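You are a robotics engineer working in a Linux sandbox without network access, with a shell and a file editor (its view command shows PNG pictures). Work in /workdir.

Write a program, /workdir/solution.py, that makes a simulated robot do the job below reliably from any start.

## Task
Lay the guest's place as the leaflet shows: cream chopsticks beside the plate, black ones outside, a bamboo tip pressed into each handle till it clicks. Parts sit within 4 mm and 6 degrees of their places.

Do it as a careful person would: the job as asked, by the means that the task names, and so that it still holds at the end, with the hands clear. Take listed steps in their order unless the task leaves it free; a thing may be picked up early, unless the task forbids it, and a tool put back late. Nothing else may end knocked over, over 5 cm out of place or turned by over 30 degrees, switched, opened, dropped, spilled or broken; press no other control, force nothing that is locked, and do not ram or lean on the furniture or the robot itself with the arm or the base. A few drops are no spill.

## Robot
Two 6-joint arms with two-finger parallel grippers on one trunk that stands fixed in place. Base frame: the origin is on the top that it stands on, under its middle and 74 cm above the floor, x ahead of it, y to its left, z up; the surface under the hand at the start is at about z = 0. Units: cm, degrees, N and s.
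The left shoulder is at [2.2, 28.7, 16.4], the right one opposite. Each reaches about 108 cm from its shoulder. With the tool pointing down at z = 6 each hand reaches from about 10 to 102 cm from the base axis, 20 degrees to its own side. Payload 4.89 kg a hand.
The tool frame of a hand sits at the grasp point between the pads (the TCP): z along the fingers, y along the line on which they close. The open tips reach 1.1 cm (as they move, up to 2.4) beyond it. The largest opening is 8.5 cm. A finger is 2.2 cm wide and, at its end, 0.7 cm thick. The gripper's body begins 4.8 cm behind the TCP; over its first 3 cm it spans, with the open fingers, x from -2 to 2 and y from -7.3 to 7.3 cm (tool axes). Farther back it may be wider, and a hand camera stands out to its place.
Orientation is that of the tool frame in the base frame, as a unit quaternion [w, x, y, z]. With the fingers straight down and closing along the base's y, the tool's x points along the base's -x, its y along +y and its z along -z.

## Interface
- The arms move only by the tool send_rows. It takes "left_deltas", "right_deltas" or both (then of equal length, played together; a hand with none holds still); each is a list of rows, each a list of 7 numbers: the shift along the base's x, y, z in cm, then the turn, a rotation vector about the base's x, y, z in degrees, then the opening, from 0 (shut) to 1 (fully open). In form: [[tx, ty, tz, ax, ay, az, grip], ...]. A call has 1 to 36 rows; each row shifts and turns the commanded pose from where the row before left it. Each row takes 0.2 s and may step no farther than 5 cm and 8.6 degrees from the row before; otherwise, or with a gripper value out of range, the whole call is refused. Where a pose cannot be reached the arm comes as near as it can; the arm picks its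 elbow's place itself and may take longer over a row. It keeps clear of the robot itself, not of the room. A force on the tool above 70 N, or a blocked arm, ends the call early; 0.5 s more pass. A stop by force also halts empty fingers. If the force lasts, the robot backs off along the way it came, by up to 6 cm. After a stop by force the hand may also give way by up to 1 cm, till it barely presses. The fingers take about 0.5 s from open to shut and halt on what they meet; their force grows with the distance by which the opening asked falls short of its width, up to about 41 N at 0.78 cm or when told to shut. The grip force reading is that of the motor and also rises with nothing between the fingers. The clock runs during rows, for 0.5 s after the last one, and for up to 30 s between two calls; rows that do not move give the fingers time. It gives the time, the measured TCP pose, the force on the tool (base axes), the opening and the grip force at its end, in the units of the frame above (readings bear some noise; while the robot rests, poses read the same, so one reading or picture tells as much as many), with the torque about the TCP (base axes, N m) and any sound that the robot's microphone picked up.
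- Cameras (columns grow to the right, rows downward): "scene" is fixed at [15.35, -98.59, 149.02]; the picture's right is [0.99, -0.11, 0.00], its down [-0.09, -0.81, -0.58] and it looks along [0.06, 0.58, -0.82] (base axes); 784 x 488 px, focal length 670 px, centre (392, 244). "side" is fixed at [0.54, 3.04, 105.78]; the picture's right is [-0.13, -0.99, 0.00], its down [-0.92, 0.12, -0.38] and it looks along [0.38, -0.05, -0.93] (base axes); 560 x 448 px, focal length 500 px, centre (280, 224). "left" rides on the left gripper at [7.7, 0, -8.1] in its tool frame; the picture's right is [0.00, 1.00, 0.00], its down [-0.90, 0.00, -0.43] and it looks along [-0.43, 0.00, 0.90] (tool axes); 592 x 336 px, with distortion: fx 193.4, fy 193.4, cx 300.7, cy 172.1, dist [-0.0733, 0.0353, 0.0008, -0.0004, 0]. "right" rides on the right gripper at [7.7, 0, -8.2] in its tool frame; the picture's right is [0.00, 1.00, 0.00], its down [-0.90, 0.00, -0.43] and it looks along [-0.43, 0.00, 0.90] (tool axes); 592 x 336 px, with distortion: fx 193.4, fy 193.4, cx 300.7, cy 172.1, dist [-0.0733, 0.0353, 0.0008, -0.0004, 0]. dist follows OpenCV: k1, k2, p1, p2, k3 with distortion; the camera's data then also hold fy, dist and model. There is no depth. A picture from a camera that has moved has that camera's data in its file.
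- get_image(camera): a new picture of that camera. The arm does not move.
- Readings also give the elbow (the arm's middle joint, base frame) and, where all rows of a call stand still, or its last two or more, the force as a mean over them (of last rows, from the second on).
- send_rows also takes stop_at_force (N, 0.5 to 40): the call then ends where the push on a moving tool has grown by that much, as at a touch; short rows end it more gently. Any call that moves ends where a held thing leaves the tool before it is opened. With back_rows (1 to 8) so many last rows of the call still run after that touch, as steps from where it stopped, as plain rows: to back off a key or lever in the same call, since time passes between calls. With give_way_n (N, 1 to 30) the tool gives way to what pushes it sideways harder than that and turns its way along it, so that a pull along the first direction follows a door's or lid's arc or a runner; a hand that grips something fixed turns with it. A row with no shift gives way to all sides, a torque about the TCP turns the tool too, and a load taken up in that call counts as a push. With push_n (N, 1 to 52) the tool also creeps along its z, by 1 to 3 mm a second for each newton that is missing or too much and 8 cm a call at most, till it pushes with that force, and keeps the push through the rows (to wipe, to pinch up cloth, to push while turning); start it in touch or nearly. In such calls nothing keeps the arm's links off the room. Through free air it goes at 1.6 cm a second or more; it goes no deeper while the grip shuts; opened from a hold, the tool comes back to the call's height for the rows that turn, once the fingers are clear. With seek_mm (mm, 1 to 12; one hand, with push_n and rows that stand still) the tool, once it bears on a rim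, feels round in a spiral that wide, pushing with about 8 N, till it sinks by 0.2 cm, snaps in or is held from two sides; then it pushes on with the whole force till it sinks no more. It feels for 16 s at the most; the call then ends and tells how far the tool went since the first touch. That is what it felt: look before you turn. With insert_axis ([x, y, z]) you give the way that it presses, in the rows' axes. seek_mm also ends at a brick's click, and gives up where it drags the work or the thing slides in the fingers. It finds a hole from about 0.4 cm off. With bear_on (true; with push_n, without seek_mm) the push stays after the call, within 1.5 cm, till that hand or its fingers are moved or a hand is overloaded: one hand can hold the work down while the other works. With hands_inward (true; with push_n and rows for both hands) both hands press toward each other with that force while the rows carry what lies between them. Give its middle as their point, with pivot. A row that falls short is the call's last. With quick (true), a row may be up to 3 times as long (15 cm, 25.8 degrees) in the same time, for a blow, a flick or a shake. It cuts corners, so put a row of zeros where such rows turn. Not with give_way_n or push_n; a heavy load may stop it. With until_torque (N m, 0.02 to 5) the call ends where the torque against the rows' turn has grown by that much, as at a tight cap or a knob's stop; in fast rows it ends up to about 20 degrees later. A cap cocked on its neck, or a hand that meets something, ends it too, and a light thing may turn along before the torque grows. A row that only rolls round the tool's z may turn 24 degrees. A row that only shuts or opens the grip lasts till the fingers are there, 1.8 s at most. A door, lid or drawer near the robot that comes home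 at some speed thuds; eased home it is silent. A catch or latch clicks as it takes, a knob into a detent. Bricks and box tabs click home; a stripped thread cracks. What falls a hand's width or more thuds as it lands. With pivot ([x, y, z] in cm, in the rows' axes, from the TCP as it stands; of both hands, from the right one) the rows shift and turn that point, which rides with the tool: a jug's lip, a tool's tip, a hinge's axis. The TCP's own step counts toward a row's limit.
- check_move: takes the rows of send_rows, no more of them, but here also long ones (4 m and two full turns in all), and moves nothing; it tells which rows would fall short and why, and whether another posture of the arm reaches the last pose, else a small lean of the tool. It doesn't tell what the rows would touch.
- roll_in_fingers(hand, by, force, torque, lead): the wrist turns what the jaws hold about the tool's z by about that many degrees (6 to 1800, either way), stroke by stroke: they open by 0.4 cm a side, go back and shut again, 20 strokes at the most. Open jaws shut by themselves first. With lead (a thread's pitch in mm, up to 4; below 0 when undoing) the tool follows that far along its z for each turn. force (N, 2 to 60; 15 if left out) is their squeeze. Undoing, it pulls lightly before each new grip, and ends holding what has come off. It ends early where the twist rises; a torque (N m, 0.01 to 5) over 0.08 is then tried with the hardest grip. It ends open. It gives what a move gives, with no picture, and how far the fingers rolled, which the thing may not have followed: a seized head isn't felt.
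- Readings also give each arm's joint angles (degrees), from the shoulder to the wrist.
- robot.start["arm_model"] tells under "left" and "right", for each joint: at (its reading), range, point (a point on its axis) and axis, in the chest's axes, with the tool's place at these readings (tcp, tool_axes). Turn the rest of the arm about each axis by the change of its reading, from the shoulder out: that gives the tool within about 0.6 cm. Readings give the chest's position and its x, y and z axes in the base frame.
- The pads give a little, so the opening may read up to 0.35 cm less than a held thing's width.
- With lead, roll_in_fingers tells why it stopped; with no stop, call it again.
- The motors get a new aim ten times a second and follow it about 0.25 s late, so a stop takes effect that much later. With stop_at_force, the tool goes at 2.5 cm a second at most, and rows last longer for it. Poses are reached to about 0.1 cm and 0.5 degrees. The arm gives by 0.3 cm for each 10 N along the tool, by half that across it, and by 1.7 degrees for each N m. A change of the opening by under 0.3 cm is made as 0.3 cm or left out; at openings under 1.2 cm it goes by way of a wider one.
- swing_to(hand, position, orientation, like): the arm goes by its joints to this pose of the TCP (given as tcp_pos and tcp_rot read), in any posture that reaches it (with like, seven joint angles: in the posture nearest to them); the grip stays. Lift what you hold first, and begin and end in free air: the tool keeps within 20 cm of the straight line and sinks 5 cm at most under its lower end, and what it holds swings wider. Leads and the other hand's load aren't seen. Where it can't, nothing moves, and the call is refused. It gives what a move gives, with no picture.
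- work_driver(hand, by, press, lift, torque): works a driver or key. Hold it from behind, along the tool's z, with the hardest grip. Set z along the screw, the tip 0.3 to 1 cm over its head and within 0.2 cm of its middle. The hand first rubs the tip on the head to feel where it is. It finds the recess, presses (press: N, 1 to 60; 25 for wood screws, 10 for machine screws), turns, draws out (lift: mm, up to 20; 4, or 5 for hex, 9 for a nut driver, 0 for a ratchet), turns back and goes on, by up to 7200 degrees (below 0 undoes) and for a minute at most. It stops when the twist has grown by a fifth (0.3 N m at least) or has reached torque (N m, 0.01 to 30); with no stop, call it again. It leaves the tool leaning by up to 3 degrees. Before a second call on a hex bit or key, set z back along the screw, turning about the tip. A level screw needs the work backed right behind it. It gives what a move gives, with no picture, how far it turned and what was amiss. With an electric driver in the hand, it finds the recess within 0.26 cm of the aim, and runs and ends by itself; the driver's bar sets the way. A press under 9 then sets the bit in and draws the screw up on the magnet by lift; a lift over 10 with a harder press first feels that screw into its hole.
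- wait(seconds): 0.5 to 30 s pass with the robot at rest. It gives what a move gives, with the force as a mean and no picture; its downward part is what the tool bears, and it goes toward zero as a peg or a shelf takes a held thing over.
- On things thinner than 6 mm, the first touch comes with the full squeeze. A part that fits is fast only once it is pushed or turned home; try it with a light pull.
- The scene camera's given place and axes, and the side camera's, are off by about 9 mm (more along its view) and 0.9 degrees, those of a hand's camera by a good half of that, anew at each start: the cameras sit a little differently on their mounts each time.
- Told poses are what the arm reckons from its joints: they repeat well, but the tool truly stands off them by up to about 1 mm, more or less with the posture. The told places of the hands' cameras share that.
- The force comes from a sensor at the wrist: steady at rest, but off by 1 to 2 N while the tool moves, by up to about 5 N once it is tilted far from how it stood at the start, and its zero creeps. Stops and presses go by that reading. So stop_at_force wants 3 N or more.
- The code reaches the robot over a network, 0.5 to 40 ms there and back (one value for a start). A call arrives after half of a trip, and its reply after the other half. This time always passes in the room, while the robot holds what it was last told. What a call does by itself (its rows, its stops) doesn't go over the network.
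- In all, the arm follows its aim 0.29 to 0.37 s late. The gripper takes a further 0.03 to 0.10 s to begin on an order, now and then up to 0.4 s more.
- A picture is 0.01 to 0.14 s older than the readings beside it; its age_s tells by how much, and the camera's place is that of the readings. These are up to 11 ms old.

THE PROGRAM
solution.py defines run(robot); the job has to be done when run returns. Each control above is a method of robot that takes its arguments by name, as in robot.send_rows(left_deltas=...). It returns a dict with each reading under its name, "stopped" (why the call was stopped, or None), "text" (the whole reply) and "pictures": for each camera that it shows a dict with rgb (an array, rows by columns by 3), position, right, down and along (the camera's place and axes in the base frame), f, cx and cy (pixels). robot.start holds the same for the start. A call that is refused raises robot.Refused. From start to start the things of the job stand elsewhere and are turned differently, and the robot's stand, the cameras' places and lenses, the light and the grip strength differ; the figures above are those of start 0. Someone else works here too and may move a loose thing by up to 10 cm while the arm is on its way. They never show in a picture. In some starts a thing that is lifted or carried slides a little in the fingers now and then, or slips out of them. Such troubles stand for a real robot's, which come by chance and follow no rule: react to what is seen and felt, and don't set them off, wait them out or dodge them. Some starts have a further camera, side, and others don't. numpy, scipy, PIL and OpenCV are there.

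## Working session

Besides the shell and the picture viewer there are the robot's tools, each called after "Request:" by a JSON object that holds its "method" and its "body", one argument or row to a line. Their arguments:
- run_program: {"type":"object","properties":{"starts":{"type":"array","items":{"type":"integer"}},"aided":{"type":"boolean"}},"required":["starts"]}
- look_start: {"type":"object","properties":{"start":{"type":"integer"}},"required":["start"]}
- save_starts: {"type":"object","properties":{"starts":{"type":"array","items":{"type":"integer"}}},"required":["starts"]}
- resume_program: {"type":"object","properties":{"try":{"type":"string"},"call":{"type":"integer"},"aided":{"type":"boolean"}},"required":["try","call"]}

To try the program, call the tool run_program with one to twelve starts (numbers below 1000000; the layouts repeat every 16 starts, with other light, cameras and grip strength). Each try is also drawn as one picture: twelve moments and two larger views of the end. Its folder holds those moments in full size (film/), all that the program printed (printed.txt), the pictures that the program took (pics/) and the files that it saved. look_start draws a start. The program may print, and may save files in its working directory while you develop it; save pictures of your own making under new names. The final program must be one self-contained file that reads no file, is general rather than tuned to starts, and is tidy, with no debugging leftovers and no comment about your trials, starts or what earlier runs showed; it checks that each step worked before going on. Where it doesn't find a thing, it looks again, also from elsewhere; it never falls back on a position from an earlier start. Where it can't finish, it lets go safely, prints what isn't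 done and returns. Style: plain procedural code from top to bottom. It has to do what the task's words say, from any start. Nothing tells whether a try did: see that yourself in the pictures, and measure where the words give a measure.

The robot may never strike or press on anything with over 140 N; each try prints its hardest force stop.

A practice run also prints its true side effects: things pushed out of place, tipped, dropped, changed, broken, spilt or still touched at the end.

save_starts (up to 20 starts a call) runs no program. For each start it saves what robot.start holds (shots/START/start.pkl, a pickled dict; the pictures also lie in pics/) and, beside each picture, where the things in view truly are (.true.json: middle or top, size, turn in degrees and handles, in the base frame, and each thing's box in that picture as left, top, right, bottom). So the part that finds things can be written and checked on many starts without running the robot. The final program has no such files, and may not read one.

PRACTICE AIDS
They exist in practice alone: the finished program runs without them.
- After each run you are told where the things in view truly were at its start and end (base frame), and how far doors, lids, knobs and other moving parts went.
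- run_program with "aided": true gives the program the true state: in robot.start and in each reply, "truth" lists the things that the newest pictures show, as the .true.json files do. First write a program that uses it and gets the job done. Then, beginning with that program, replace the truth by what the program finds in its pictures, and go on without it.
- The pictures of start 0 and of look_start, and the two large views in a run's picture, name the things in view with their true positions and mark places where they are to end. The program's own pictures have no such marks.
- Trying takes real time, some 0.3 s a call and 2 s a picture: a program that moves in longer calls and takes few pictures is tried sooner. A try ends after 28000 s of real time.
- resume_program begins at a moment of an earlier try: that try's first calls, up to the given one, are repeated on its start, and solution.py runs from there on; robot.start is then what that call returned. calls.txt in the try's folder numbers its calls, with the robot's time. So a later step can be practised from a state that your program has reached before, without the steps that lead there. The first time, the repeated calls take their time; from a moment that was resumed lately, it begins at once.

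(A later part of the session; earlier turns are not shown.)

```bash
cd /workdir/dev; ls; cat mk.sh; cat p1_base.py
```

```text
aid.py
dbg.py
ds.py
dv.py
kin.py
layouts.pkl
mk.sh
old
p1_base.py
p2_board.py
p3_things.py
p4_search.py
p5_plan.py
p6_survey.py
p7_steps.py
probe1.py
t10.py
t11.py
t7.py
t8.py
t9.py
t9b.py
#!/bin/bash
cd /workdir/dev
case $1 in
 dbg) cat p[0-9]_*.py dbg.py > ../solution.py;;
 survey) cat p[0-9]_*.py dbg.py > ../solution.py; echo "STOP_AFTER_SURVEY = True" >> ../solution.py;;
 final) cat p[0-9]_*.py > ../solution.py;;
esac
python3 -m pyflakes ../solution.py 2>/dev/null; python3 -c "import ast;ast.parse(open('/workdir/solution.py').read())"; wc -l ../solution.py
"""Lay a guest's place: chopstick rest, handles, bamboo tips, cup and plate, in the leaflet's order.

A hand pose is [x, y, z, yaw, tilt, lean] (cm, degrees). At zero angles the fingers point down, close
along y, and the camera sits behind them, looking towards +x. Tilt turns the hand about the line on
which it closes (its top goes forward), lean turns it sideways.
The place of a thing is [x, y, z, yaw, slope]. Board points are (u, v, height), as the guest sees them.
"""
from types import SimpleNamespace

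import cv2
import numpy as np
from scipy import ndimage
from scipy.optimize import least_squares
from scipy.spatial.transform import Rotation

HANDS = ("left", "right")
SIDE = {"left": 1, "right": -1}
UP = np.array([0.0, 0.0, 1.0])
CAMERA = np.array([7.7, 0.0, -8.15])
JAWS = 8.5
FINGER_REACH = 2.43
FINGER_HALF = 1.1

BOARD_TOP = 1.0
BORDER_HALF = (16.36, 13.385)
PLATE_SPOT, PLATE_RING = (-7.76, -4.79), 7.3
CUP_SPOT, CUP_RING = (-7.76, 8.18), 3.01
REST_SPOT, FRAME_HALF, FRAME_TOP = (8.2, 5.47), (6.415, 1.337), 0.285
LANES = (3.7, 6.3, 10.1, 12.7)
DASH_V, BUTT_V = -10.77, -10.5


ORIGIN = np.zeros(5)
STICK_SLOPE = 4.1
SEATED = 11.38
LIFT = 0.3
TOLERANCE = 0.28
ROUNDS = 10
HANDLES = ("cream", "black")

# Half length, half width, half height and the radius of the rounding.
SHAPES = {"rest": (6.2, 1.1, 0.9, 0.0), "cream": (8.25, 0.45, 0.45, 0.0), "black": (8.25, 0.45, 0.45, 0.0),
          "tip": (4.33, 0.3, 0.3, 0.0), "cup": (0.0, 0.0, 2.6, 2.8), "plate": (0.0, 0.0, 1.2, 7.0),
          "board": (17.0, 14.0, 0.0, 0.0)}
# The height of a part's middle on its tray, the jaws' opening round it and their width when they hold it.
STORED = {"rest": 1.4, "cream": 2.2, "black": 2.2, "tip": 2.0, "cup": 3.1, "plate": 1.7}
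OPENING = {"rest": 3.2, "cream": 1.45, "black": 1.45, "tip": 1.35, "cup": 8.5, "plate": 1.6}
GRIPPED = {"rest": 2.2, "cream": 0.9, "black": 0.9, "tip": 0.55, "cup": 5.5, "plate": 0.5}
RIMS = {"cup": (2.8, 2.46), "plate": (6.87,)}
FERRULE = 6.85
TIP_RADII = ((-3.12, -3.08, 4.3), (0.215, 0.29, 0.16))
NOTCH_EDGES = (1.11, 2.69, 3.71, 5.29)
REST_PROFILE = ((0.3, 0.9), (0.8, 0.9), (1.9, 0.1), (3.0, 0.9), (3.4, 0.9), (4.5, 0.1), (5.6, 0.9))

# Colours, as logarithms against the table's grey: red and blue over green, their spread, and the
# brightness at which a likeness begins and at which it is full.
COLOURS = {"rest": (-0.19, -0.09, 0.15, -1.4, -0.6), "cream": (0.05, -0.08, 0.17, -0.5, 0.5),
           "black": (0.0, 0.0, 0.25, -0.1, -1.0), "tip": (0.14, -0.33, 0.2, -0.9, -0.1),
           "cup": (0.03, -0.09, 0.17, -0.9, 0.3), "plate": (0.03, -0.09, 0.17, -0.9, 0.3),
           "brass": (0.25, -0.8, 0.45, -1.8, -1.2), "board": (1.4, -0.1, 0.8, -3.0, -2.5)}

# What a fit to the gold lines may change of the board's place (5 numbers) and the camera's mount (6).
# A turn of the mount about the hand's axis is left out with the board: the two look just the same.
FREE_BOARD = np.eye(11)[[0, 1, 3]]
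FREE_BOTH = np.vstack([FREE_BOARD, np.eye(11)[5:9], np.r_[np.zeros(9), 0.90, 0.43]])
FREE_CAMERA = 0.1 * np.eye(11)[5:]
PROFILE = np.arange(-18, 18.01, 0.25)
CELL = 0.25
GROUND = np.stack(np.meshgrid(np.arange(0, 72, CELL), np.arange(-66, 66, CELL), [0.0], indexing="ij"), -1)[:, :, 0]


class Setback(Exception):
    """Something is not as expected: the hands let go and the table is looked over again."""


# ---------------------------------------------------------------- geometry

def wrap(angle, period=360.0):
    return (angle + period / 2) % period - period / 2


def heading(yaw, slope=0.0):
    yaw, slope = np.radians([yaw, slope])
    return np.array([np.cos(yaw) * np.cos(slope), np.sin(yaw) * np.cos(slope), np.sin(slope)])


def bearing(vector):
    return np.degrees(np.arctan2(vector[1], vector[0]))


def thing_axes(place):
    """Columns: along the thing, to its left, up."""
    along, left = heading(place[3], place[4]), heading(place[3] + 90)
    return np.column_stack([along, left, np.cross(along, left)])


def to_base(place, points):
    return np.asarray(points, float) @ thing_axes(place).T + place[:3]


def to_thing(place, points):
    return (np.asarray(points, float) - place[:3]) @ thing_axes(place)


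def tool_axes(pose):
    return Rotation.from_euler("ZYX", pose[3:], degrees=True).as_matrix() * [-1, 1, -1]


def pose_of(position, axes):
    return np.r_[position, Rotation.from_matrix(axes * [-1, 1, -1]).as_euler("ZYX", degrees=True)]


def carried(pose, start, end):
    """The hand pose that brings a thing, held at that pose, from one place to another."""
    return pose_of(to_base(end, to_thing(start, pose[:3])), thing_axes(end) @ thing_axes(start).T @ tool_axes(pose))


def riding(place, start, end):
    """Where a held thing is once the hand has gone from one pose to another."""
    turn = tool_axes(end) @ tool_axes(start).T
    along = turn @ thing_axes(place)[:, 0]
    return np.r_[end[:3] + turn @ (place[:3] - start[:3]), bearing(along), np.degrees(np.arcsin(along[2]))]


def moved(pose, shift):
    return np.r_[pose[:3] + shift, pose[3:]]


def backed(pose, distance):
    return moved(pose, -distance * tool_axes(pose)[:, 2])


def displaced(place, along=0.0, left=0.0, up=0.0, yaw=0.0, slope=0.0):
    return np.r_[to_base(place, [along, left, up]), place[3] + yaw, place[4] + slope]


def camera_pose(point, yaw, tilt):
    """The pose that has the hand's camera at the point."""
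    pose = np.r_[point, yaw, tilt, 0.0]
    return moved(pose, -tool_axes(pose) @ CAMERA)


# ---------------------------------------------------------------- motion

def reading(job, hand, name):
    return np.array(job.reply[f"{hand}_{name}"], float)


def measured_pose(job, hand):
    w, x, y, z = reading(job, hand, "tcp_rot")
    return unwound(hand, pose_of(reading(job, hand, "tcp_pos"), Rotation.from_quat([x, y, z, w]).as_matrix()))


def shoulder(hand):
    return np.array([6.0, 42.0 * SIDE[hand], 16.4])


def arm_heading(hand, pose):
    """The direction in which the arm stretches from its base for this pose."""
    wrist = backed(pose, 24.2)[:3] - shoulder(hand)
    return bearing(wrist) + SIDE[hand] * np.degrees(np.arcsin(min(1.0, 13.4 / np.hypot(*wrist[:2]))))


def wrist_joints(hand, pose):
    """The arm's last three joints, from the hand inwards."""
    sideways = heading(arm_heading(hand, pose) + 90)
    link = np.cross(tool_axes(pose)[:, 2], sideways)
    return np.cumsum([backed(pose, 24.2)[:3], -10.0 * link / np.linalg.norm(link), 12.7 * SIDE[hand] * sideways], 0)


def unwound(hand, pose):
    """The same pose, with the yaw that the last joint reaches without passing its stop."""
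    middle = arm_heading(hand, pose)
    return np.r_[pose[:3], middle + wrap(pose[3] - middle), pose[4:]]


def rows_through(start, poses, grip, step, turn):
    rows = []
    for pose in poses:
        change = pose - start
        count = max(1, int(np.ceil(max(np.linalg.norm(change[:3]) / step, np.linalg.norm(change[3:]) / turn))))
        for k in range(count):
            before, after = (tool_axes(start + change * j / count) for j in (k, k + 1))
            rows.append([*change[:3] / count, *Rotation.from_matrix(after @ before.T).as_rotvec(degrees=True), grip])
        start = pose
    return [[float(value) for value in row] for row in rows]


def send(job, hand, rows, **options):
    """Plays the rows. True if they were cut short."""
    try:
        job.reply = job.robot.send_rows(**{f"{hand}_deltas": rows}, **options)
    except job.robot.Refused as refusal:
        raise Setback(f"a move of the {hand} hand was refused") from refusal
    return bool(job.reply["stopped"])


def go(job, hand, *poses, step=4.0, turn=7.0, **options):
    """Moves through the poses in free air."""
    poses = [unwound(hand, pose) for pose in poses]
    rows = rows_through(job.aim[hand], poses, job.grip[hand], step, turn)
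    stopped = any(send(job, hand, rows[k:k + 36], **options) for k in range(0, len(rows), 36))
    job.aim[hand] = measured_pose(job, hand)
    miss = job.aim[hand] - poses[-1]
    if stopped or np.linalg.norm(miss[:3]) > 0.7 or np.abs(miss[3:]).max() > 3:
        raise Setback(f"the {hand} hand was held up on its way")
    job.aim[hand] = poses[-1] + miss / 2


def feel(job, hand, shift, force, step=0.1):
    """Shifts the hand slowly, till the push on it has grown by the force. True at such a touch."""
    rows = rows_through(job.aim[hand], [moved(job.aim[hand], shift)], job.grip[hand], max(step, np.linalg.norm(shift) / 35), 1)
    touched = send(job, hand, rows, stop_at_force=force)
    job.aim[hand] = measured_pose(job, hand)
    return touched


def set_jaws(job, hand, width):
    if job.grip[hand] != width / JAWS:
        job.grip[hand] = width / JAWS
        send(job, hand, [[0.0] * 6 + [job.grip[hand]]])


def reachable(job, **paths):
    """Whether the arms can follow these paths, one hand after the other, and keep clear of each other."""
    rows = {hand: rows_through(job.aim[hand], [unwound(hand, pose) for pose in path], job.grip[hand], 100.0, 60.0)
            for hand, path in paths.items()}
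    turns = {f"{hand}_deltas": [row if mover == hand else [0.0] * 6 + [job.grip[hand]] for mover in rows for row in rows[mover]]
             for hand in rows}
    try:
        return "every row is in reach" in job.robot.check_move(**turns)["text"]
    except job.robot.Refused:
        return False


# ---------------------------------------------------------------- cameras

def look(job, hand):
    """A picture from the hand's camera, placed by the hand's own pose so that the two agree."""
    job.reply = {**job.reply, **job.robot.get_image(camera=hand)}
    picture, pose = job.reply["pictures"][hand], measured_pose(job, hand)
    view = SimpleNamespace(hand=hand, rgb=picture["rgb"].astype(np.float32), grey=job.grey[hand], layers={}, tcp=pose[:3],
                           told_at=pose[:3] + tool_axes(pose) @ CAMERA, jaws=float(reading(job, hand, "width")),
                           told_axes=Rotation.from_matrix([picture["right"], picture["down"], picture["along"]]).as_matrix(),
                           focal=np.array([picture["f"], picture.get("fy", picture["f"])]),
                           centre=np.array([picture["cx"], picture["cy"]]), dist=picture.get("dist", np.zeros(5)))
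    return mounted(view, job.mount[hand])


def mounted(view, mount):
    """The view, corrected for how the camera sits on its mount (shift and turn in its own axes)."""
    view.at = view.told_at + mount[:3] @ view.told_axes
    view.axes = Rotation.from_rotvec(mount[3:], degrees=True).as_matrix() @ view.told_axes
    return view


def project(view, points):
    local = (points - view.at) @ view.axes.T
    depth = np.maximum(local[..., 2], 0.1)
    x, y = np.clip(local[..., 0] / depth, -2.2, 2.2), np.clip(local[..., 1] / depth, -2.2, 2.2)
    k1, k2, p1, p2, k3 = view.dist
    r2 = x * x + y * y
    radial = 1 + r2 * (k1 + r2 * (k2 + r2 * k3))
    bent = [x * radial + 2 * p1 * x * y + p2 * (r2 + 2 * x * x), y * radial + p1 * (r2 + 2 * y * y) + 2 * p2 * x * y]
    return np.stack(bent, -1) * view.focal + view.centre


def sample(image, pixels):
    flat = pixels.reshape(len(pixels), -1, 2).astype(np.float32)
    values = cv2.remap(image, flat, None, cv2.INTER_LINEAR, borderMode=cv2.BORDER_REPLICATE)
    return values.reshape(pixels.shape[:-1] + image.shape[2:])
```

```bash
cd /workdir/dev; cat p2_board.py p3_things.py
```

```text
def in_sight(view, points):
    """Which points fall in the part of the picture that the gripper leaves free."""
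    column, row = np.moveaxis(project(view, points), -1, 0)
    local = (points - view.at) @ view.axes.T
    inside = (local[..., 2] > 4) & (np.abs(column - 296) < 288) & (np.abs(row - 154) < 146)
    aside = np.abs(column - project(view, view.tcp)[0])
    gap = 7.6 * view.jaws - 2
    return inside & ~((row > 192) & (aside > gap) & (aside < gap + 45 + 1.9 * np.maximum(row - 225, 0)))


def crossings(view, points, tangents):
    """The pixels of points on lines, and the lines' normals in the picture (to their right, seen from above)."""
    pixels = project(view, points)
    along = project(view, points + 0.05 * tangents) - pixels
    return pixels, along[:, ::-1] * [-1, 1] / (np.linalg.norm(along, axis=1, keepdims=True) + 1e-9)


def profiles(image, pixels, normals):
    """Samples the image across lines, at the PROFILE steps."""
    across = pixels[:, None] + PROFILE[:, None] * normals[:, None]
    return np.mean([sample(image, across + k * normals[:, None, ::-1] * [-1, 1]) for k in (-1.5, -0.5, 0.5, 1.5)], 0)


def peaks(response, reach):
    """Where each profile's response peaks within the reach, and how high; zero if it only rises to an end."""
    near = np.abs(PROFILE) <= reach + 0.25
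    response = response[:, near]
    best = response[:, 1:-1].argmax(1) + 1
    before, top, after = (response[np.arange(len(best)), best + k] for k in (-1, 0, 1))
    between = np.clip(0.5 * (before - after) / np.minimum(before - 2 * top + after, -1e-9), -1, 1)
    return PROFILE[near][best] + between / 4, np.where((top >= before) & (top >= after), top, 0.0)


def softened(errors, scale):
    """The errors, with the large ones scaled down so that outliers do not pull a fit."""
    return np.sign(errors) * scale * np.sqrt(np.log1p((errors / scale) ** 2))


# ---------------------------------------------------------------- the board

def gold_lines(covered):
    """Points on the board's gold lines, with the lines' directions, but for those that parts cover."""
    lines = [([u, DASH_V, 0], [1, 0, 0]) for u in LANES if "cream" not in covered]
    for kind, (u, v), radius in (("plate", PLATE_SPOT, PLATE_RING), ("cup", CUP_SPOT, CUP_RING)):
        if kind not in covered:
            lines += [(heading(angle) * radius + [u, v, 0], heading(angle + 90)) for angle in np.arange(0, 360, 45 / radius)]
    boxes = [((0, 0), BORDER_HALF, 0.0)] + ([] if "rest" in covered else [(REST_SPOT, FRAME_HALF, FRAME_TOP)])
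    for (u, v), (a, b), z in boxes:
        for side in (-1, 1):
            lines += [([u + t, v + side * b, z], [1, 0, 0]) for t in np.arange(0.7 - a, a - 0.6, 0.6)]
            lines += [([u + side * a, v + t, z], [0, 1, 0]) for t in np.arange(0.7 - b, b - 0.6, 0.6)]
    return np.array(lines, float).transpose(1, 0, 2)


def trace_lines(view, board, lines, reach):
    """The line points that show in the view, with the pixels where they do and their normals."""
    points = to_base(board, lines[0])
    pixels, normals = crossings(view, points, lines[1] @ thing_axes(board).T)
    gold = profiles(view.rgb[..., 1] - view.rgb[..., 2], pixels, normals)
    offsets, strength = peaks(-ndimage.gaussian_filter1d(gold, 6.0, axis=1, order=2) * 36, reach)
    seen = in_sight(view, points)
    seen &= strength > max(1.5, 0.3 * np.percentile(strength[seen], 75) if seen.any() else 0)
    return lines[0][seen], (pixels + offsets[:, None] * normals)[seen], normals[seen]


def fit_board(views, board, mount, covered, free, reaches=(6, 3, 1.5)):
    """Fits the board's place and the camera's mount, as far as they are free, to the gold lines.

    Also gives how many of the lines' points agree.
    """
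    lines, state = gold_lines(covered), np.r_[board, mount]

    def misfit(change):
        trial = state + change @ free
        errors = [np.sum((project(mounted(view, trial[5:]), to_base(trial[:5], points)) - pixels) * normals, 1)
                  for view, (points, pixels, normals) in zip(views, traces)]
        return np.r_[softened(np.concatenate(errors), reach / 5), 0.3 * change]

    for reach in reaches:
        traces = [trace_lines(mounted(view, state[5:]), state[:5], lines, reach) for view in views]
        fit = least_squares(misfit, np.zeros(len(free)))
        state = state + fit.x @ free
    for view in views:
        mounted(view, state[5:])
    return state[:5], state[5:], int(np.sum(np.abs(fit.fun[:-len(free)]) < 0.35))


# ---------------------------------------------------------------- the things

def layers(view, kind):
    """For each pixel, from 0 to 1, how much its colour is that of the kind of thing; then its colour."""
    if kind not in view.layers:
        red, green, blue = np.moveaxis(np.log((cv2.GaussianBlur(view.rgb, (0, 0), 0.6) + 8) / (view.grey + 8)), -1, 0)
        redness, blueness, spread, faint, full = COLOURS[kind]
        tint = np.hypot(red - green - redness, blue - green - blueness) / spread
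        likeness = np.clip((green - faint) / (full - faint), 0, 1) / (1 + tint ** 4)
        view.layers[kind] = np.dstack([likeness, view.rgb]).astype(np.float32)
    return view.layers[kind]


def outline(kind, eye):
    """A thing's edges as seen from the eye, in its own frame.

    Gives points, the edges' directions (anticlockwise round the thing) and weights: 1 where the thing's
    colour ends at a side, 3 where it does at an end, 0 on other edges.
    """
    length, width, height, radius = SHAPES[kind]
    edges = []
    for angle in range(0, 360, 8) if radius else ():
        bare = kind == "plate" or heading(angle) @ eye < radius + 0.15 * eye[2]
        edges += [(*(heading(angle) * r + height * UP), *heading(angle + 90), bare and r == RIMS[kind][0]) for r in RIMS[kind]]
    for side in () if radius else (-1, 1):
        forth, over = (-side, 0, 0), (0, side, 0)
        if kind == "tip":
            flank = side * np.array([eye[2], -eye[1]]) / np.hypot(eye[1], eye[2])
            edges += [(x, *flank * np.interp(x, *TIP_RADII), *forth, 1) for x in np.arange(-4.0, 4.1, 0.3)]
            edges += [(side * length, y, 0, *over, 3) for y in (-0.03, -0.01, 0.01, 0.03)]
            continue
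        if kind == "rest":
            sides = [(end * x, side * 1.07, z, *forth, 1) for end in (-1, 1) for x, z in REST_PROFILE]
            ends = [(side * 5.94, y, height, *over, 3) for y in (-0.6, 0.0, 0.6)]
            edges += [(side * x, y, height, *over, 0) for x in NOTCH_EDGES for y in (-0.6, 0.0, 0.6)]
        else:
            sides = [(x, side * 0.42, height, *forth, x < FERRULE) for x in [*np.arange(-7.8, 6.8, 0.65), *np.arange(7.0, 8.2, 0.22)]]
            ends = [(side * length, y, height, *over, 3 * (side < 0)) for y in (-0.18, -0.06, 0.06, 0.18)]
            edges += [(FERRULE, side * y, height, 0, 1, 0, 0) for y in (0.03, 0.08, 0.13, 0.18, 0.23)]
        for top, face_shows in ((sides, side * eye[1] > width + 0.1 * eye[2]), (ends, side * eye[0] > length + 0.1 * eye[2])):
            edges += [(*edge[:6], 0) for edge in top] + [(*edge[:2], -height, *edge[3:]) for edge in top[::2]] if face_shows else top
    edges = np.array(edges, float)
    return edges[:, :3], edges[:, 3:6], edges[:, 6]


def edges_in(view, kind, place):
    """The thing's edges in the view: their pixels, outward normals and weights, how far the pixels move
    for each unit of displacement, and the pixels to a centimetre there."""
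    points, tangents, weights = outline(kind, to_thing(place, view.at))
    seen = in_sight(view, to_base(place, points))
    points, tangents = points[seen], tangents[seen]
    pixels, normals = crossings(view, to_base(place, points), tangents @ thing_axes(place).T)
    rates = np.array([project(view, to_base(displaced(place, *step), points)) - pixels for step in 0.01 * np.eye(5)]) * 100
    return SimpleNamespace(pixels=pixels, normals=normals, weights=weights[seen], rates=rates,
                           scale=view.focal[0] / np.linalg.norm(to_base(place, points) - view.at, axis=1))


def standing_out(view, kind, place, trials, width):
    """For each trial displacement, from 0 to 1, how clearly the thing's colour ends within the width of its
    outline, and how strong the picture's edges are there."""
    edges = edges_in(view, kind, place)
    if np.count_nonzero(edges.weights) < 8:
        return np.zeros((2, len(trials)))
    pixels = edges.pixels + np.tensordot(trials, edges.rates, 1)
    outward = edges.normals * np.maximum(width * edges.scale, 1.0)[:, None]
    step = sample(layers(view, kind), pixels - outward) - sample(layers(view, kind), pixels + outward)
    contrast = np.abs(step[..., 1]) + np.abs(step[..., 2]) + np.abs(step[..., 3])
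    return np.array([np.average(step[..., 0], 1, edges.weights), np.average(contrast / (contrast + 60), 1, np.maximum(edges.weights, 1))])


def match(views, kind, place, slack):
    """The place, within the slack (along, left, up, yaw, slope), at which the thing stands out best in the views."""
    dice = np.random.default_rng(0)
    for count, share, width in ((2500 * np.count_nonzero(slack), 1.0, 0.2), (3000, 0.4, 0.12), (2000, 0.15, 0.06)):
        trials = dice.uniform(-1, 1, (count, 5)) * slack * share
        trials[0] = 0
        scores = sum(standing_out(view, kind, place, trials, width).sum(0) for view in views)
        place = displaced(place, *trials[scores.argmax()])
    return place


def refine(views, kind, place, slack):
    """Fits the place to the edges in the pictures, to a fraction of a pixel; the outline may look a little swollen or shrunk."""
    free = np.flatnonzero(slack)
    for reach in (2.0, 1.25):
        rates, offsets = [np.zeros((0, len(free) + 1))], [np.zeros(0)]
        for view in views:
            edges = edges_in(view, kind, place)
            if len(edges.pixels):
                slopes = ndimage.gaussian_filter1d(profiles(view.rgb, edges.pixels, edges.normals), 3.0, axis=1, order=1)
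                found, strength = peaks(4 * np.linalg.norm(slopes, axis=2), reach)
                trust = np.sqrt(np.clip((strength - 1.5) / 6, 0, 1))
                rates.append(np.c_[np.sum(edges.rates[free] * edges.normals, 2).T, edges.weights > 0] * trust[:, None])
                offsets.append(found * trust)
        rates, offsets = np.vstack(rates), np.concatenate(offsets)
        fit = least_squares(lambda step: np.r_[softened(rates @ step - offsets, 0.5), 0.3 * step / np.r_[slack[free], 0.5]],
                            np.zeros(len(free) + 1))
        place = displaced(place, *fit.x[:-1] @ np.eye(5)[free])
    return place


def clarity(view, kind, place):
    """How clearly the thing shows there, by its colour and its edges: 0.6 to 1.5 if it does."""
    return standing_out(view, kind, place, np.zeros((1, 5)), 0.18).sum()


def fit_thing(views, kind, place, slack):
    """The thing's place, within about the slack (along, left, up, yaw, slope) of the given one."""
    slack = np.array(slack, float)
    if kind in RIMS:
        slack[1], slack[3:] = slack[0], 0
    return refine(views, kind, match(views, kind, place, slack), slack)
```

```bash
cd /workdir/dev; cat p4_search.py p5_plan.py
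```

```text
# ---------------------------------------------------------------- searching

def likeness_at(view, kind, points):
    return sample(layers(view, kind), project(view, points))[..., 0] * in_sight(view, points)


def outside(kind, place, points):
    """How far the points lie outside the thing's footprint, and whether they lie beyond one of its ends."""
    length, width, _, radius = SHAPES[kind]
    along, across = np.abs(np.moveaxis(to_thing(place, points), -1, 0)[:2])
    return np.hypot(np.maximum(along - length, 0), np.maximum(across - width, 0)) - radius, along > length


def search(view, kind, height, count, free=True):
    """Rough places, the likeliest first, where a thing of the kind may lie at that height on the free ground."""
    length, width, top, radius = SHAPES[kind]
    ground = (likeness_at(view, kind, GROUND + (height + top) * UP) * free).astype(np.float32)
    span = CELL * np.arange(-(cells := int((np.hypot(length, width) + radius + 1) / CELL)), cells + 1)
    patch = np.stack(np.meshgrid(span, span, [0.0], indexing="ij"), -1)[:, :, 0]
    best, yaws = np.zeros(ground.shape), np.zeros(ground.shape)
    for yaw in range(0, 180, 4) if length else (0,):
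        gap, beyond = outside(kind, displaced(ORIGIN, yaw=yaw), patch)
        body, band = gap <= 0, ((gap > 0.1) & (gap < 0.7)) * (1 + beyond * length / (width + 1))
        score = cv2.filter2D(ground, -1, (body / body.sum() - band / band.sum()).astype(np.float32))
        yaws[score > best] = yaw
        best = np.maximum(best, score)
    places = []
    while len(places) < count and best.max() > 0.12:
        cell = np.unravel_index(best.argmax(), best.shape)
        places.append(np.r_[GROUND[cell][:2], height, yaws[cell], 0.0])
        best[outside(kind, places[-1], GROUND)[0] < 1.2] = 0
    return places


def facing(view, kind, place):
    """Above zero if a handle's ferrule, or a tip's thick end, is where the place has it."""
    colour, first, last, width = ("tip", -3.0, -0.5, 0.5) if kind == "tip" else ("brass", FERRULE + 0.3, 8.0, 0.2)
    patch = np.array([(x, y, 0.45 * (kind != "tip")) for x in np.linspace(first, last, 8) for y in np.linspace(-width, width, 7)])
    here, opposite = (to_base(place, patch * [end, 1, 1]) for end in (1, -1))
    if not in_sight(view, np.vstack([here, opposite])).all():
        return 0.0
    return likeness_at(view, colour, here).mean() - likeness_at(view, colour, opposite).mean()


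def evidence(views, kind, place):
    """How surely the thing is there, by the two best views: it must show clearly and not run on past its ends."""
    length, _, height, _ = SHAPES[kind]
    beyond = [to_base(place, [(end * (length + x), 0, height) for x in np.linspace(0.4, 2.0, 9)]) for end in (-1, 1)]
    scores = []
    for view in views:
        if in_sight(view, to_base(place, outline(kind, to_thing(place, view.at))[0])).mean() > 0.85:
            running_on = max(likeness_at(view, kind, points).mean() for points in beyond) if length else 0.0
            ferrule = min(facing(view, kind, place) - 0.3, 0.0) if kind in HANDLES else 0.0
            scores.append(clarity(view, kind, place) - running_on + 1.5 * ferrule)
    return np.mean(sorted(scores)[-2:]) if scores else 0.0


def pointed(views, kind, place, slack):
    """Fits a thing that may lie either way round."""
    fits = [fit_thing(views, kind, np.r_[place[:3], place[3] + turn, place[4] * (1 - turn / 90)], slack)
            for turn in ((0, 180) if kind in (*HANDLES, "tip") else (0,))]
    return max(fits, key=lambda fit: sum(facing(view, kind, fit) for view in views))


def showing(views, place):
    """The three nearest views that have the place in sight."""
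    return sorted((view for view in views if in_sight(view, place[None, :3])[0]), key=lambda view: np.linalg.norm(view.at - place[:3]))[:3]


def find_things(views, kind, count, free):
    """The places of up to that many things of the kind on the free ground, as the views together show them."""
    rough, found = [], []
    for view in views:
        for place in search(view, kind, STORED[kind], 3 * count + 2, free):
            place = pointed([view], kind, place, (1.5, 0.6, 0, 4, 0))
            rough.append((evidence([view], kind, place), place))
    for score, place in sorted(rough, key=lambda entry: -entry[0])[:6 * count]:
        near = showing(views, place)
        if score > 0.45 and near and all(outside(kind, known, place[None, :3])[0][0] > 1.0 for _, known in found):
            place = pointed(near, kind, place, (1.5, 1.2, 1.8, 4, 8))
            if all(outside(kind, known, place[None, :3])[0][0] > 0.3 for _, known in found):
                found.append((evidence(near, kind, place), place))
    return [place for score, place in sorted(found, key=lambda entry: -entry[0])[:count] if score > 0.6]


def table_grey(views, board):
    """The colour of the table round the board."""
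    ring = to_base(board, [(u, v, -BOARD_TOP) for u in range(-20, 21) for v in range(-17, 18) if abs(u) > 18 or abs(v) > 15])
    return np.median(np.vstack([sample(view.rgb, project(view, ring))[in_sight(view, ring)] for view in views]), 0)


def find_leaflet(view, board):
    """The leaflet's foot: the long edge behind the board at which the grey table turns to white paper."""
    line = np.outer(np.arange(-19, 19.1, 0.5), [0, 1, 0])
    feet = [np.array([x, board[1], 0, yaw, 0]) for x in np.arange(board[0] + 15, 70, CELL) for yaw in range(-8, 9)]
    near, far = (likeness_at(view, "cream", np.array([to_base(foot, line + [step, 0, 0]) for foot in feet])) for step in (-0.6, 0.6))
    return feet[np.median(far - near, 1).argmax()]


# ---------------------------------------------------------------- keeping clear

def hand_balls(hand, pose, jaws):
    """Balls (x, y, z, radius) that cover the fingers, the gripper, its camera and the wrist."""
    half = jaws / 2
    finger = [(x * (1.1 - r), half + r, FINGER_REACH - back, r) for x in (-1, 0, 1) for back, r in ((0.4, 0.36), (1.45, 0.68), (2.6, 0.68))]
    finger += [(0, half + 1.2, -1.4, 1.1), (0, 0.7 * half + 2.3, -3.6, 1.5), (0, 0.2 * half + 4.5, -6.6, 1.9)]
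    balls = np.array([(x, side * y, z, r) for x, y, z, r in finger for side in (-1, 1)]
                     + [(0, 0, -8, 3.4), (0, 0, -13, 4.4), (0, 0, -19, 4.4), (8.2, 0, -9.5, 2.8), (5, 0, -12, 2.8)], float)
    balls[:, :3] = pose[:3] + balls[:, :3] @ tool_axes(pose).T
    return np.vstack([balls, np.c_[wrist_joints(hand, pose), [5.5] * 3]])


def thing_balls(kind, place):
    length, _, height, radius = SHAPES[kind]
    size = min(height, 1.2)
    ring = [heading(angle) * (radius - size) + (size - height) * UP for angle in range(0, 360, 20)]
    points = to_base(place, ring if radius else np.outer(np.linspace(-length, length, 15), [1, 0, 0]))
    return np.c_[points, np.full(len(points), size)]


def clearance(job, balls, ignored=()):
    """The least distance from the balls to the leaflet, the walls, the camera pole and the parts."""
    boxes = job.fixtures + [(part.place, SHAPES[part.kind]) for part in job.parts
                            if part.place is not None and not any(part is other for other in ignored)]
    gaps = []
    for place, shape in boxes:
        out = np.maximum(np.abs(to_thing(place, balls[:, :3])) - shape[:3], 0)
        gaps.append(np.hypot(np.maximum(np.hypot(out[:, 0], out[:, 1]) - shape[3], 0), out[:, 2]) - balls[:, 3])
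    return np.min(gaps, initial=np.inf)


def has_room(job, hand, pose, jaws, ignored):
    """Whether the hand fits there: the fingers by a hair, all the rest by a good margin."""
    balls = hand_balls(hand, pose, jaws)
    balls[:, 3] += np.where(balls[:, 3] > 1, 0.8, 0.1)
    span = np.linalg.norm(wrist_joints(hand, pose)[2] - shoulder(hand))
    return 15 < span < 80 and clearance(job, balls, ignored) > 0


def way_to(job, hand, pose):
    """A path up, across and down to the pose, no higher than it takes to keep the hand and its load clear."""
    start, end, load = job.aim[hand], unwound(hand, pose), job.load[hand]

    def clear(at):
        balls = hand_balls(hand, at, reading(job, hand, "width"))
        if load:
            balls = np.vstack([balls, thing_balls(load.part.kind, riding(load.part.place, load.pose, at))])
        return np.min(balls[:, 2] - balls[:, 3]) > 3.2 and clearance(job, balls, [load.part, load.part.mate] if load else []) > 1.0

    for height in (6, 8, 10, 13, 17, 22, 30, 40):
        upright = [moved(p, max(height - p[2], 0) * UP) for p in (start, end)]
        slanted = [backed(p, max(height - p[2], 0) / -tool_axes(p)[2, 2]) for p in (start, end)]
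        middle = np.r_[36.0, (upright[0] + upright[1])[1:] / 2]
        for path in (upright, [upright[0], middle, upright[1]], slanted):
            between = [a + (b - a) * k for a, b in zip(path, path[1:]) for k in np.linspace(0, 1, 20)]
            if all(map(clear, between)) and reachable(job, **{hand: path + [end]}):
                return path + [end]
    return None


def travel(job, hand, *poses):
    """Goes to the first of the poses to which there is a clear way."""
    for pose in poses:
        path = way_to(job, hand, pose)
        if path:
            return go(job, hand, *path, **({"step": 2.0, "turn": 5.0} if job.load[hand] else {}))
    raise Setback(f"the {hand} hand has no clear way")


def look_from(job, hand, poses):
    """A view from the first of the poses that the hand can get to."""
    travel(job, hand, *(pose for pose in poses if has_room(job, hand, pose, reading(job, hand, "width"), [])))
    return look(job, hand)


def park(job, hand, high=False):
    pose = np.array([40.0, 10, 55, 0, 0, 0] if high and hand == "left" else
                    [34.0, 35, 35, 0, 0, 0] if hand == "left" else [30.0, -62, 30, 0, 0, 0])
    if np.linalg.norm(job.aim[hand][:3] - pose[:3]) > 1:
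        travel(job, hand, pose)


def other(hand):
    return HANDS[hand == "left"]


# ---------------------------------------------------------------- grasps, as poses about a part's middle

def pinch(along, below, tilt, yaw=0.0, roll=0.0):
    """Grips a long part from above, with the fingers' lowest corner that far below its middle."""
    depth = FINGER_REACH - (below - FINGER_HALF * abs(np.sin(np.radians(tilt)))) / np.cos(np.radians(tilt))
    axes = Rotation.from_euler("x", roll, degrees=True).as_matrix() @ tool_axes([0, 0, 0, yaw, tilt, 0])
    return backed(pose_of([along, 0, 0], axes), depth)


def rim_pinch(direction, side):
    """Grips the plate's rim from that direction, with one finger under it and one inside."""
    point = 6.9 * heading(direction) + 1.1 * UP - 1.4 * heading(direction, 38)
    return backed(np.r_[point, direction + 90 * side, 0, 52 * side], 2.4)


def grasps(kind):
    """The ways to grip a part, the best first."""
    if kind == "rest":
        return [pinch(along, 0.35, tilt, yaw) for along, tilt in ((0, 25), (3.2, 25), (-3.2, 25), (3.2, 33), (-3.2, 33), (0, 8))
                for yaw in (0, 180)]
    if kind in HANDLES:
        return [pinch(along, 0.45, tilt, yaw) for along in (0, 2.5, -2.5) for yaw in (0, 180) for tilt in (8, 22, -8)]
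    if kind == "tip":
        return [pinch(0.35, 1.05, tilt, 0, roll) for tilt in (20, 10) for roll in (0, 18, -18)]
    if kind == "cup":
        return [np.array([0, 0, 1.2, yaw, tilt, 0]) for tilt in (0, 15) for yaw in (0, -45, 45, -90, 90, -135, 135, 180)]
    return [rim_pinch(direction, side) for direction in range(-180, 180, 20) for side in (1, -1)]


def usable(job, hand, grasp, part, place):
    """The hand's poses before and at this grip of the part, if there is room for both."""
    pose = carried(grasp, ORIGIN, place)
    poses = [backed(pose, 4.5), pose]
    return poses if all(has_room(job, hand, p, OPENING[part.kind], [part, part.mate]) for p in poses) else None


def target(job, part, turn=0.0):
    u, v, height, yaw, slope = part.goal
    return np.r_[to_base(job.board, [u, v, height]), job.board[3] + yaw + turn, slope]


def plan_carry(job, part):
    """Picks the hand, the grasp and, for a part that looks the same turned, its turn on the board."""
    turns = {"rest": (0, 180), "cup": range(0, 360, 45), "plate": range(0, 360, 20)}.get(part.kind, (0,))
    for hand in HANDS if SHAPES[part.kind][3] else HANDS[::-1]:
        park(job, other(hand), high=part.place[1] > 25)
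        set_jaws(job, hand, OPENING[part.kind])
        options = []
        for rank, grasp in enumerate(grasps(part.kind)):
            take = usable(job, hand, grasp, part, part.place)
            for turn in turns if take else ():
                leave = usable(job, hand, grasp, part, target(job, part, turn))
                if leave:
                    swing = abs(unwound(hand, take[1])[3] - unwound(hand, leave[1])[3])
                    stray = sum(np.hypot(*(backed(p[1], 24)[:2] - job.board[:2])) for p in (take, leave))
                    options.append((swing / 60 + (stray / 8 if part.kind == "plate" else rank), grasp, turn, take, leave))
        for _, grasp, turn, take, leave in sorted(options, key=lambda option: option[0])[:40]:
            if reachable(job, **{hand: [backed(take[1], 10), take[1], moved(take[1], 2 * UP), moved(leave[1], 8 * UP), leave[1]]}):
                return hand, grasp, turn
    raise Setback(f"no hand can take the {part.name}")


def plan_joining(job, tip):
    """Picks the hand that brings the tip, its grasp, and the other hand's hold on the handle."""
    handle = tip.mate
    holds = [pinch(-2.5, 0.45, -8), pinch(-2.5, 0.55, -20), pinch(-2.5, 0.55, 22, 180), pinch(-4.5, 0.55, -25)]
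    for hand in HANDS if 35 < wrap(handle.place[3]) < 170 else HANDS[::-1]:
        park(job, other(hand))
        set_jaws(job, hand, OPENING["tip"])
        set_jaws(job, other(hand), OPENING[handle.kind])
        for grasp in grasps("tip"):
            take = usable(job, hand, grasp, tip, tip.place)
            leave = usable(job, hand, grasp, tip, displaced(handle.place, SEATED))
            if not (take and leave and reachable(job, **{hand: [moved(take[0], 8 * UP), take[1]]})):
                continue
            for hold in holds:
                keep = usable(job, other(hand), hold, handle, handle.place)
                if keep and reachable(job, **{hand: [moved(leave[1], 8 * UP), leave[1]], other(hand): [moved(keep[1], 8 * UP), keep[1]]}):
                    return hand, grasp, hold
    raise Setback(f"the hands cannot bring the {tip.name} to its handle")
```

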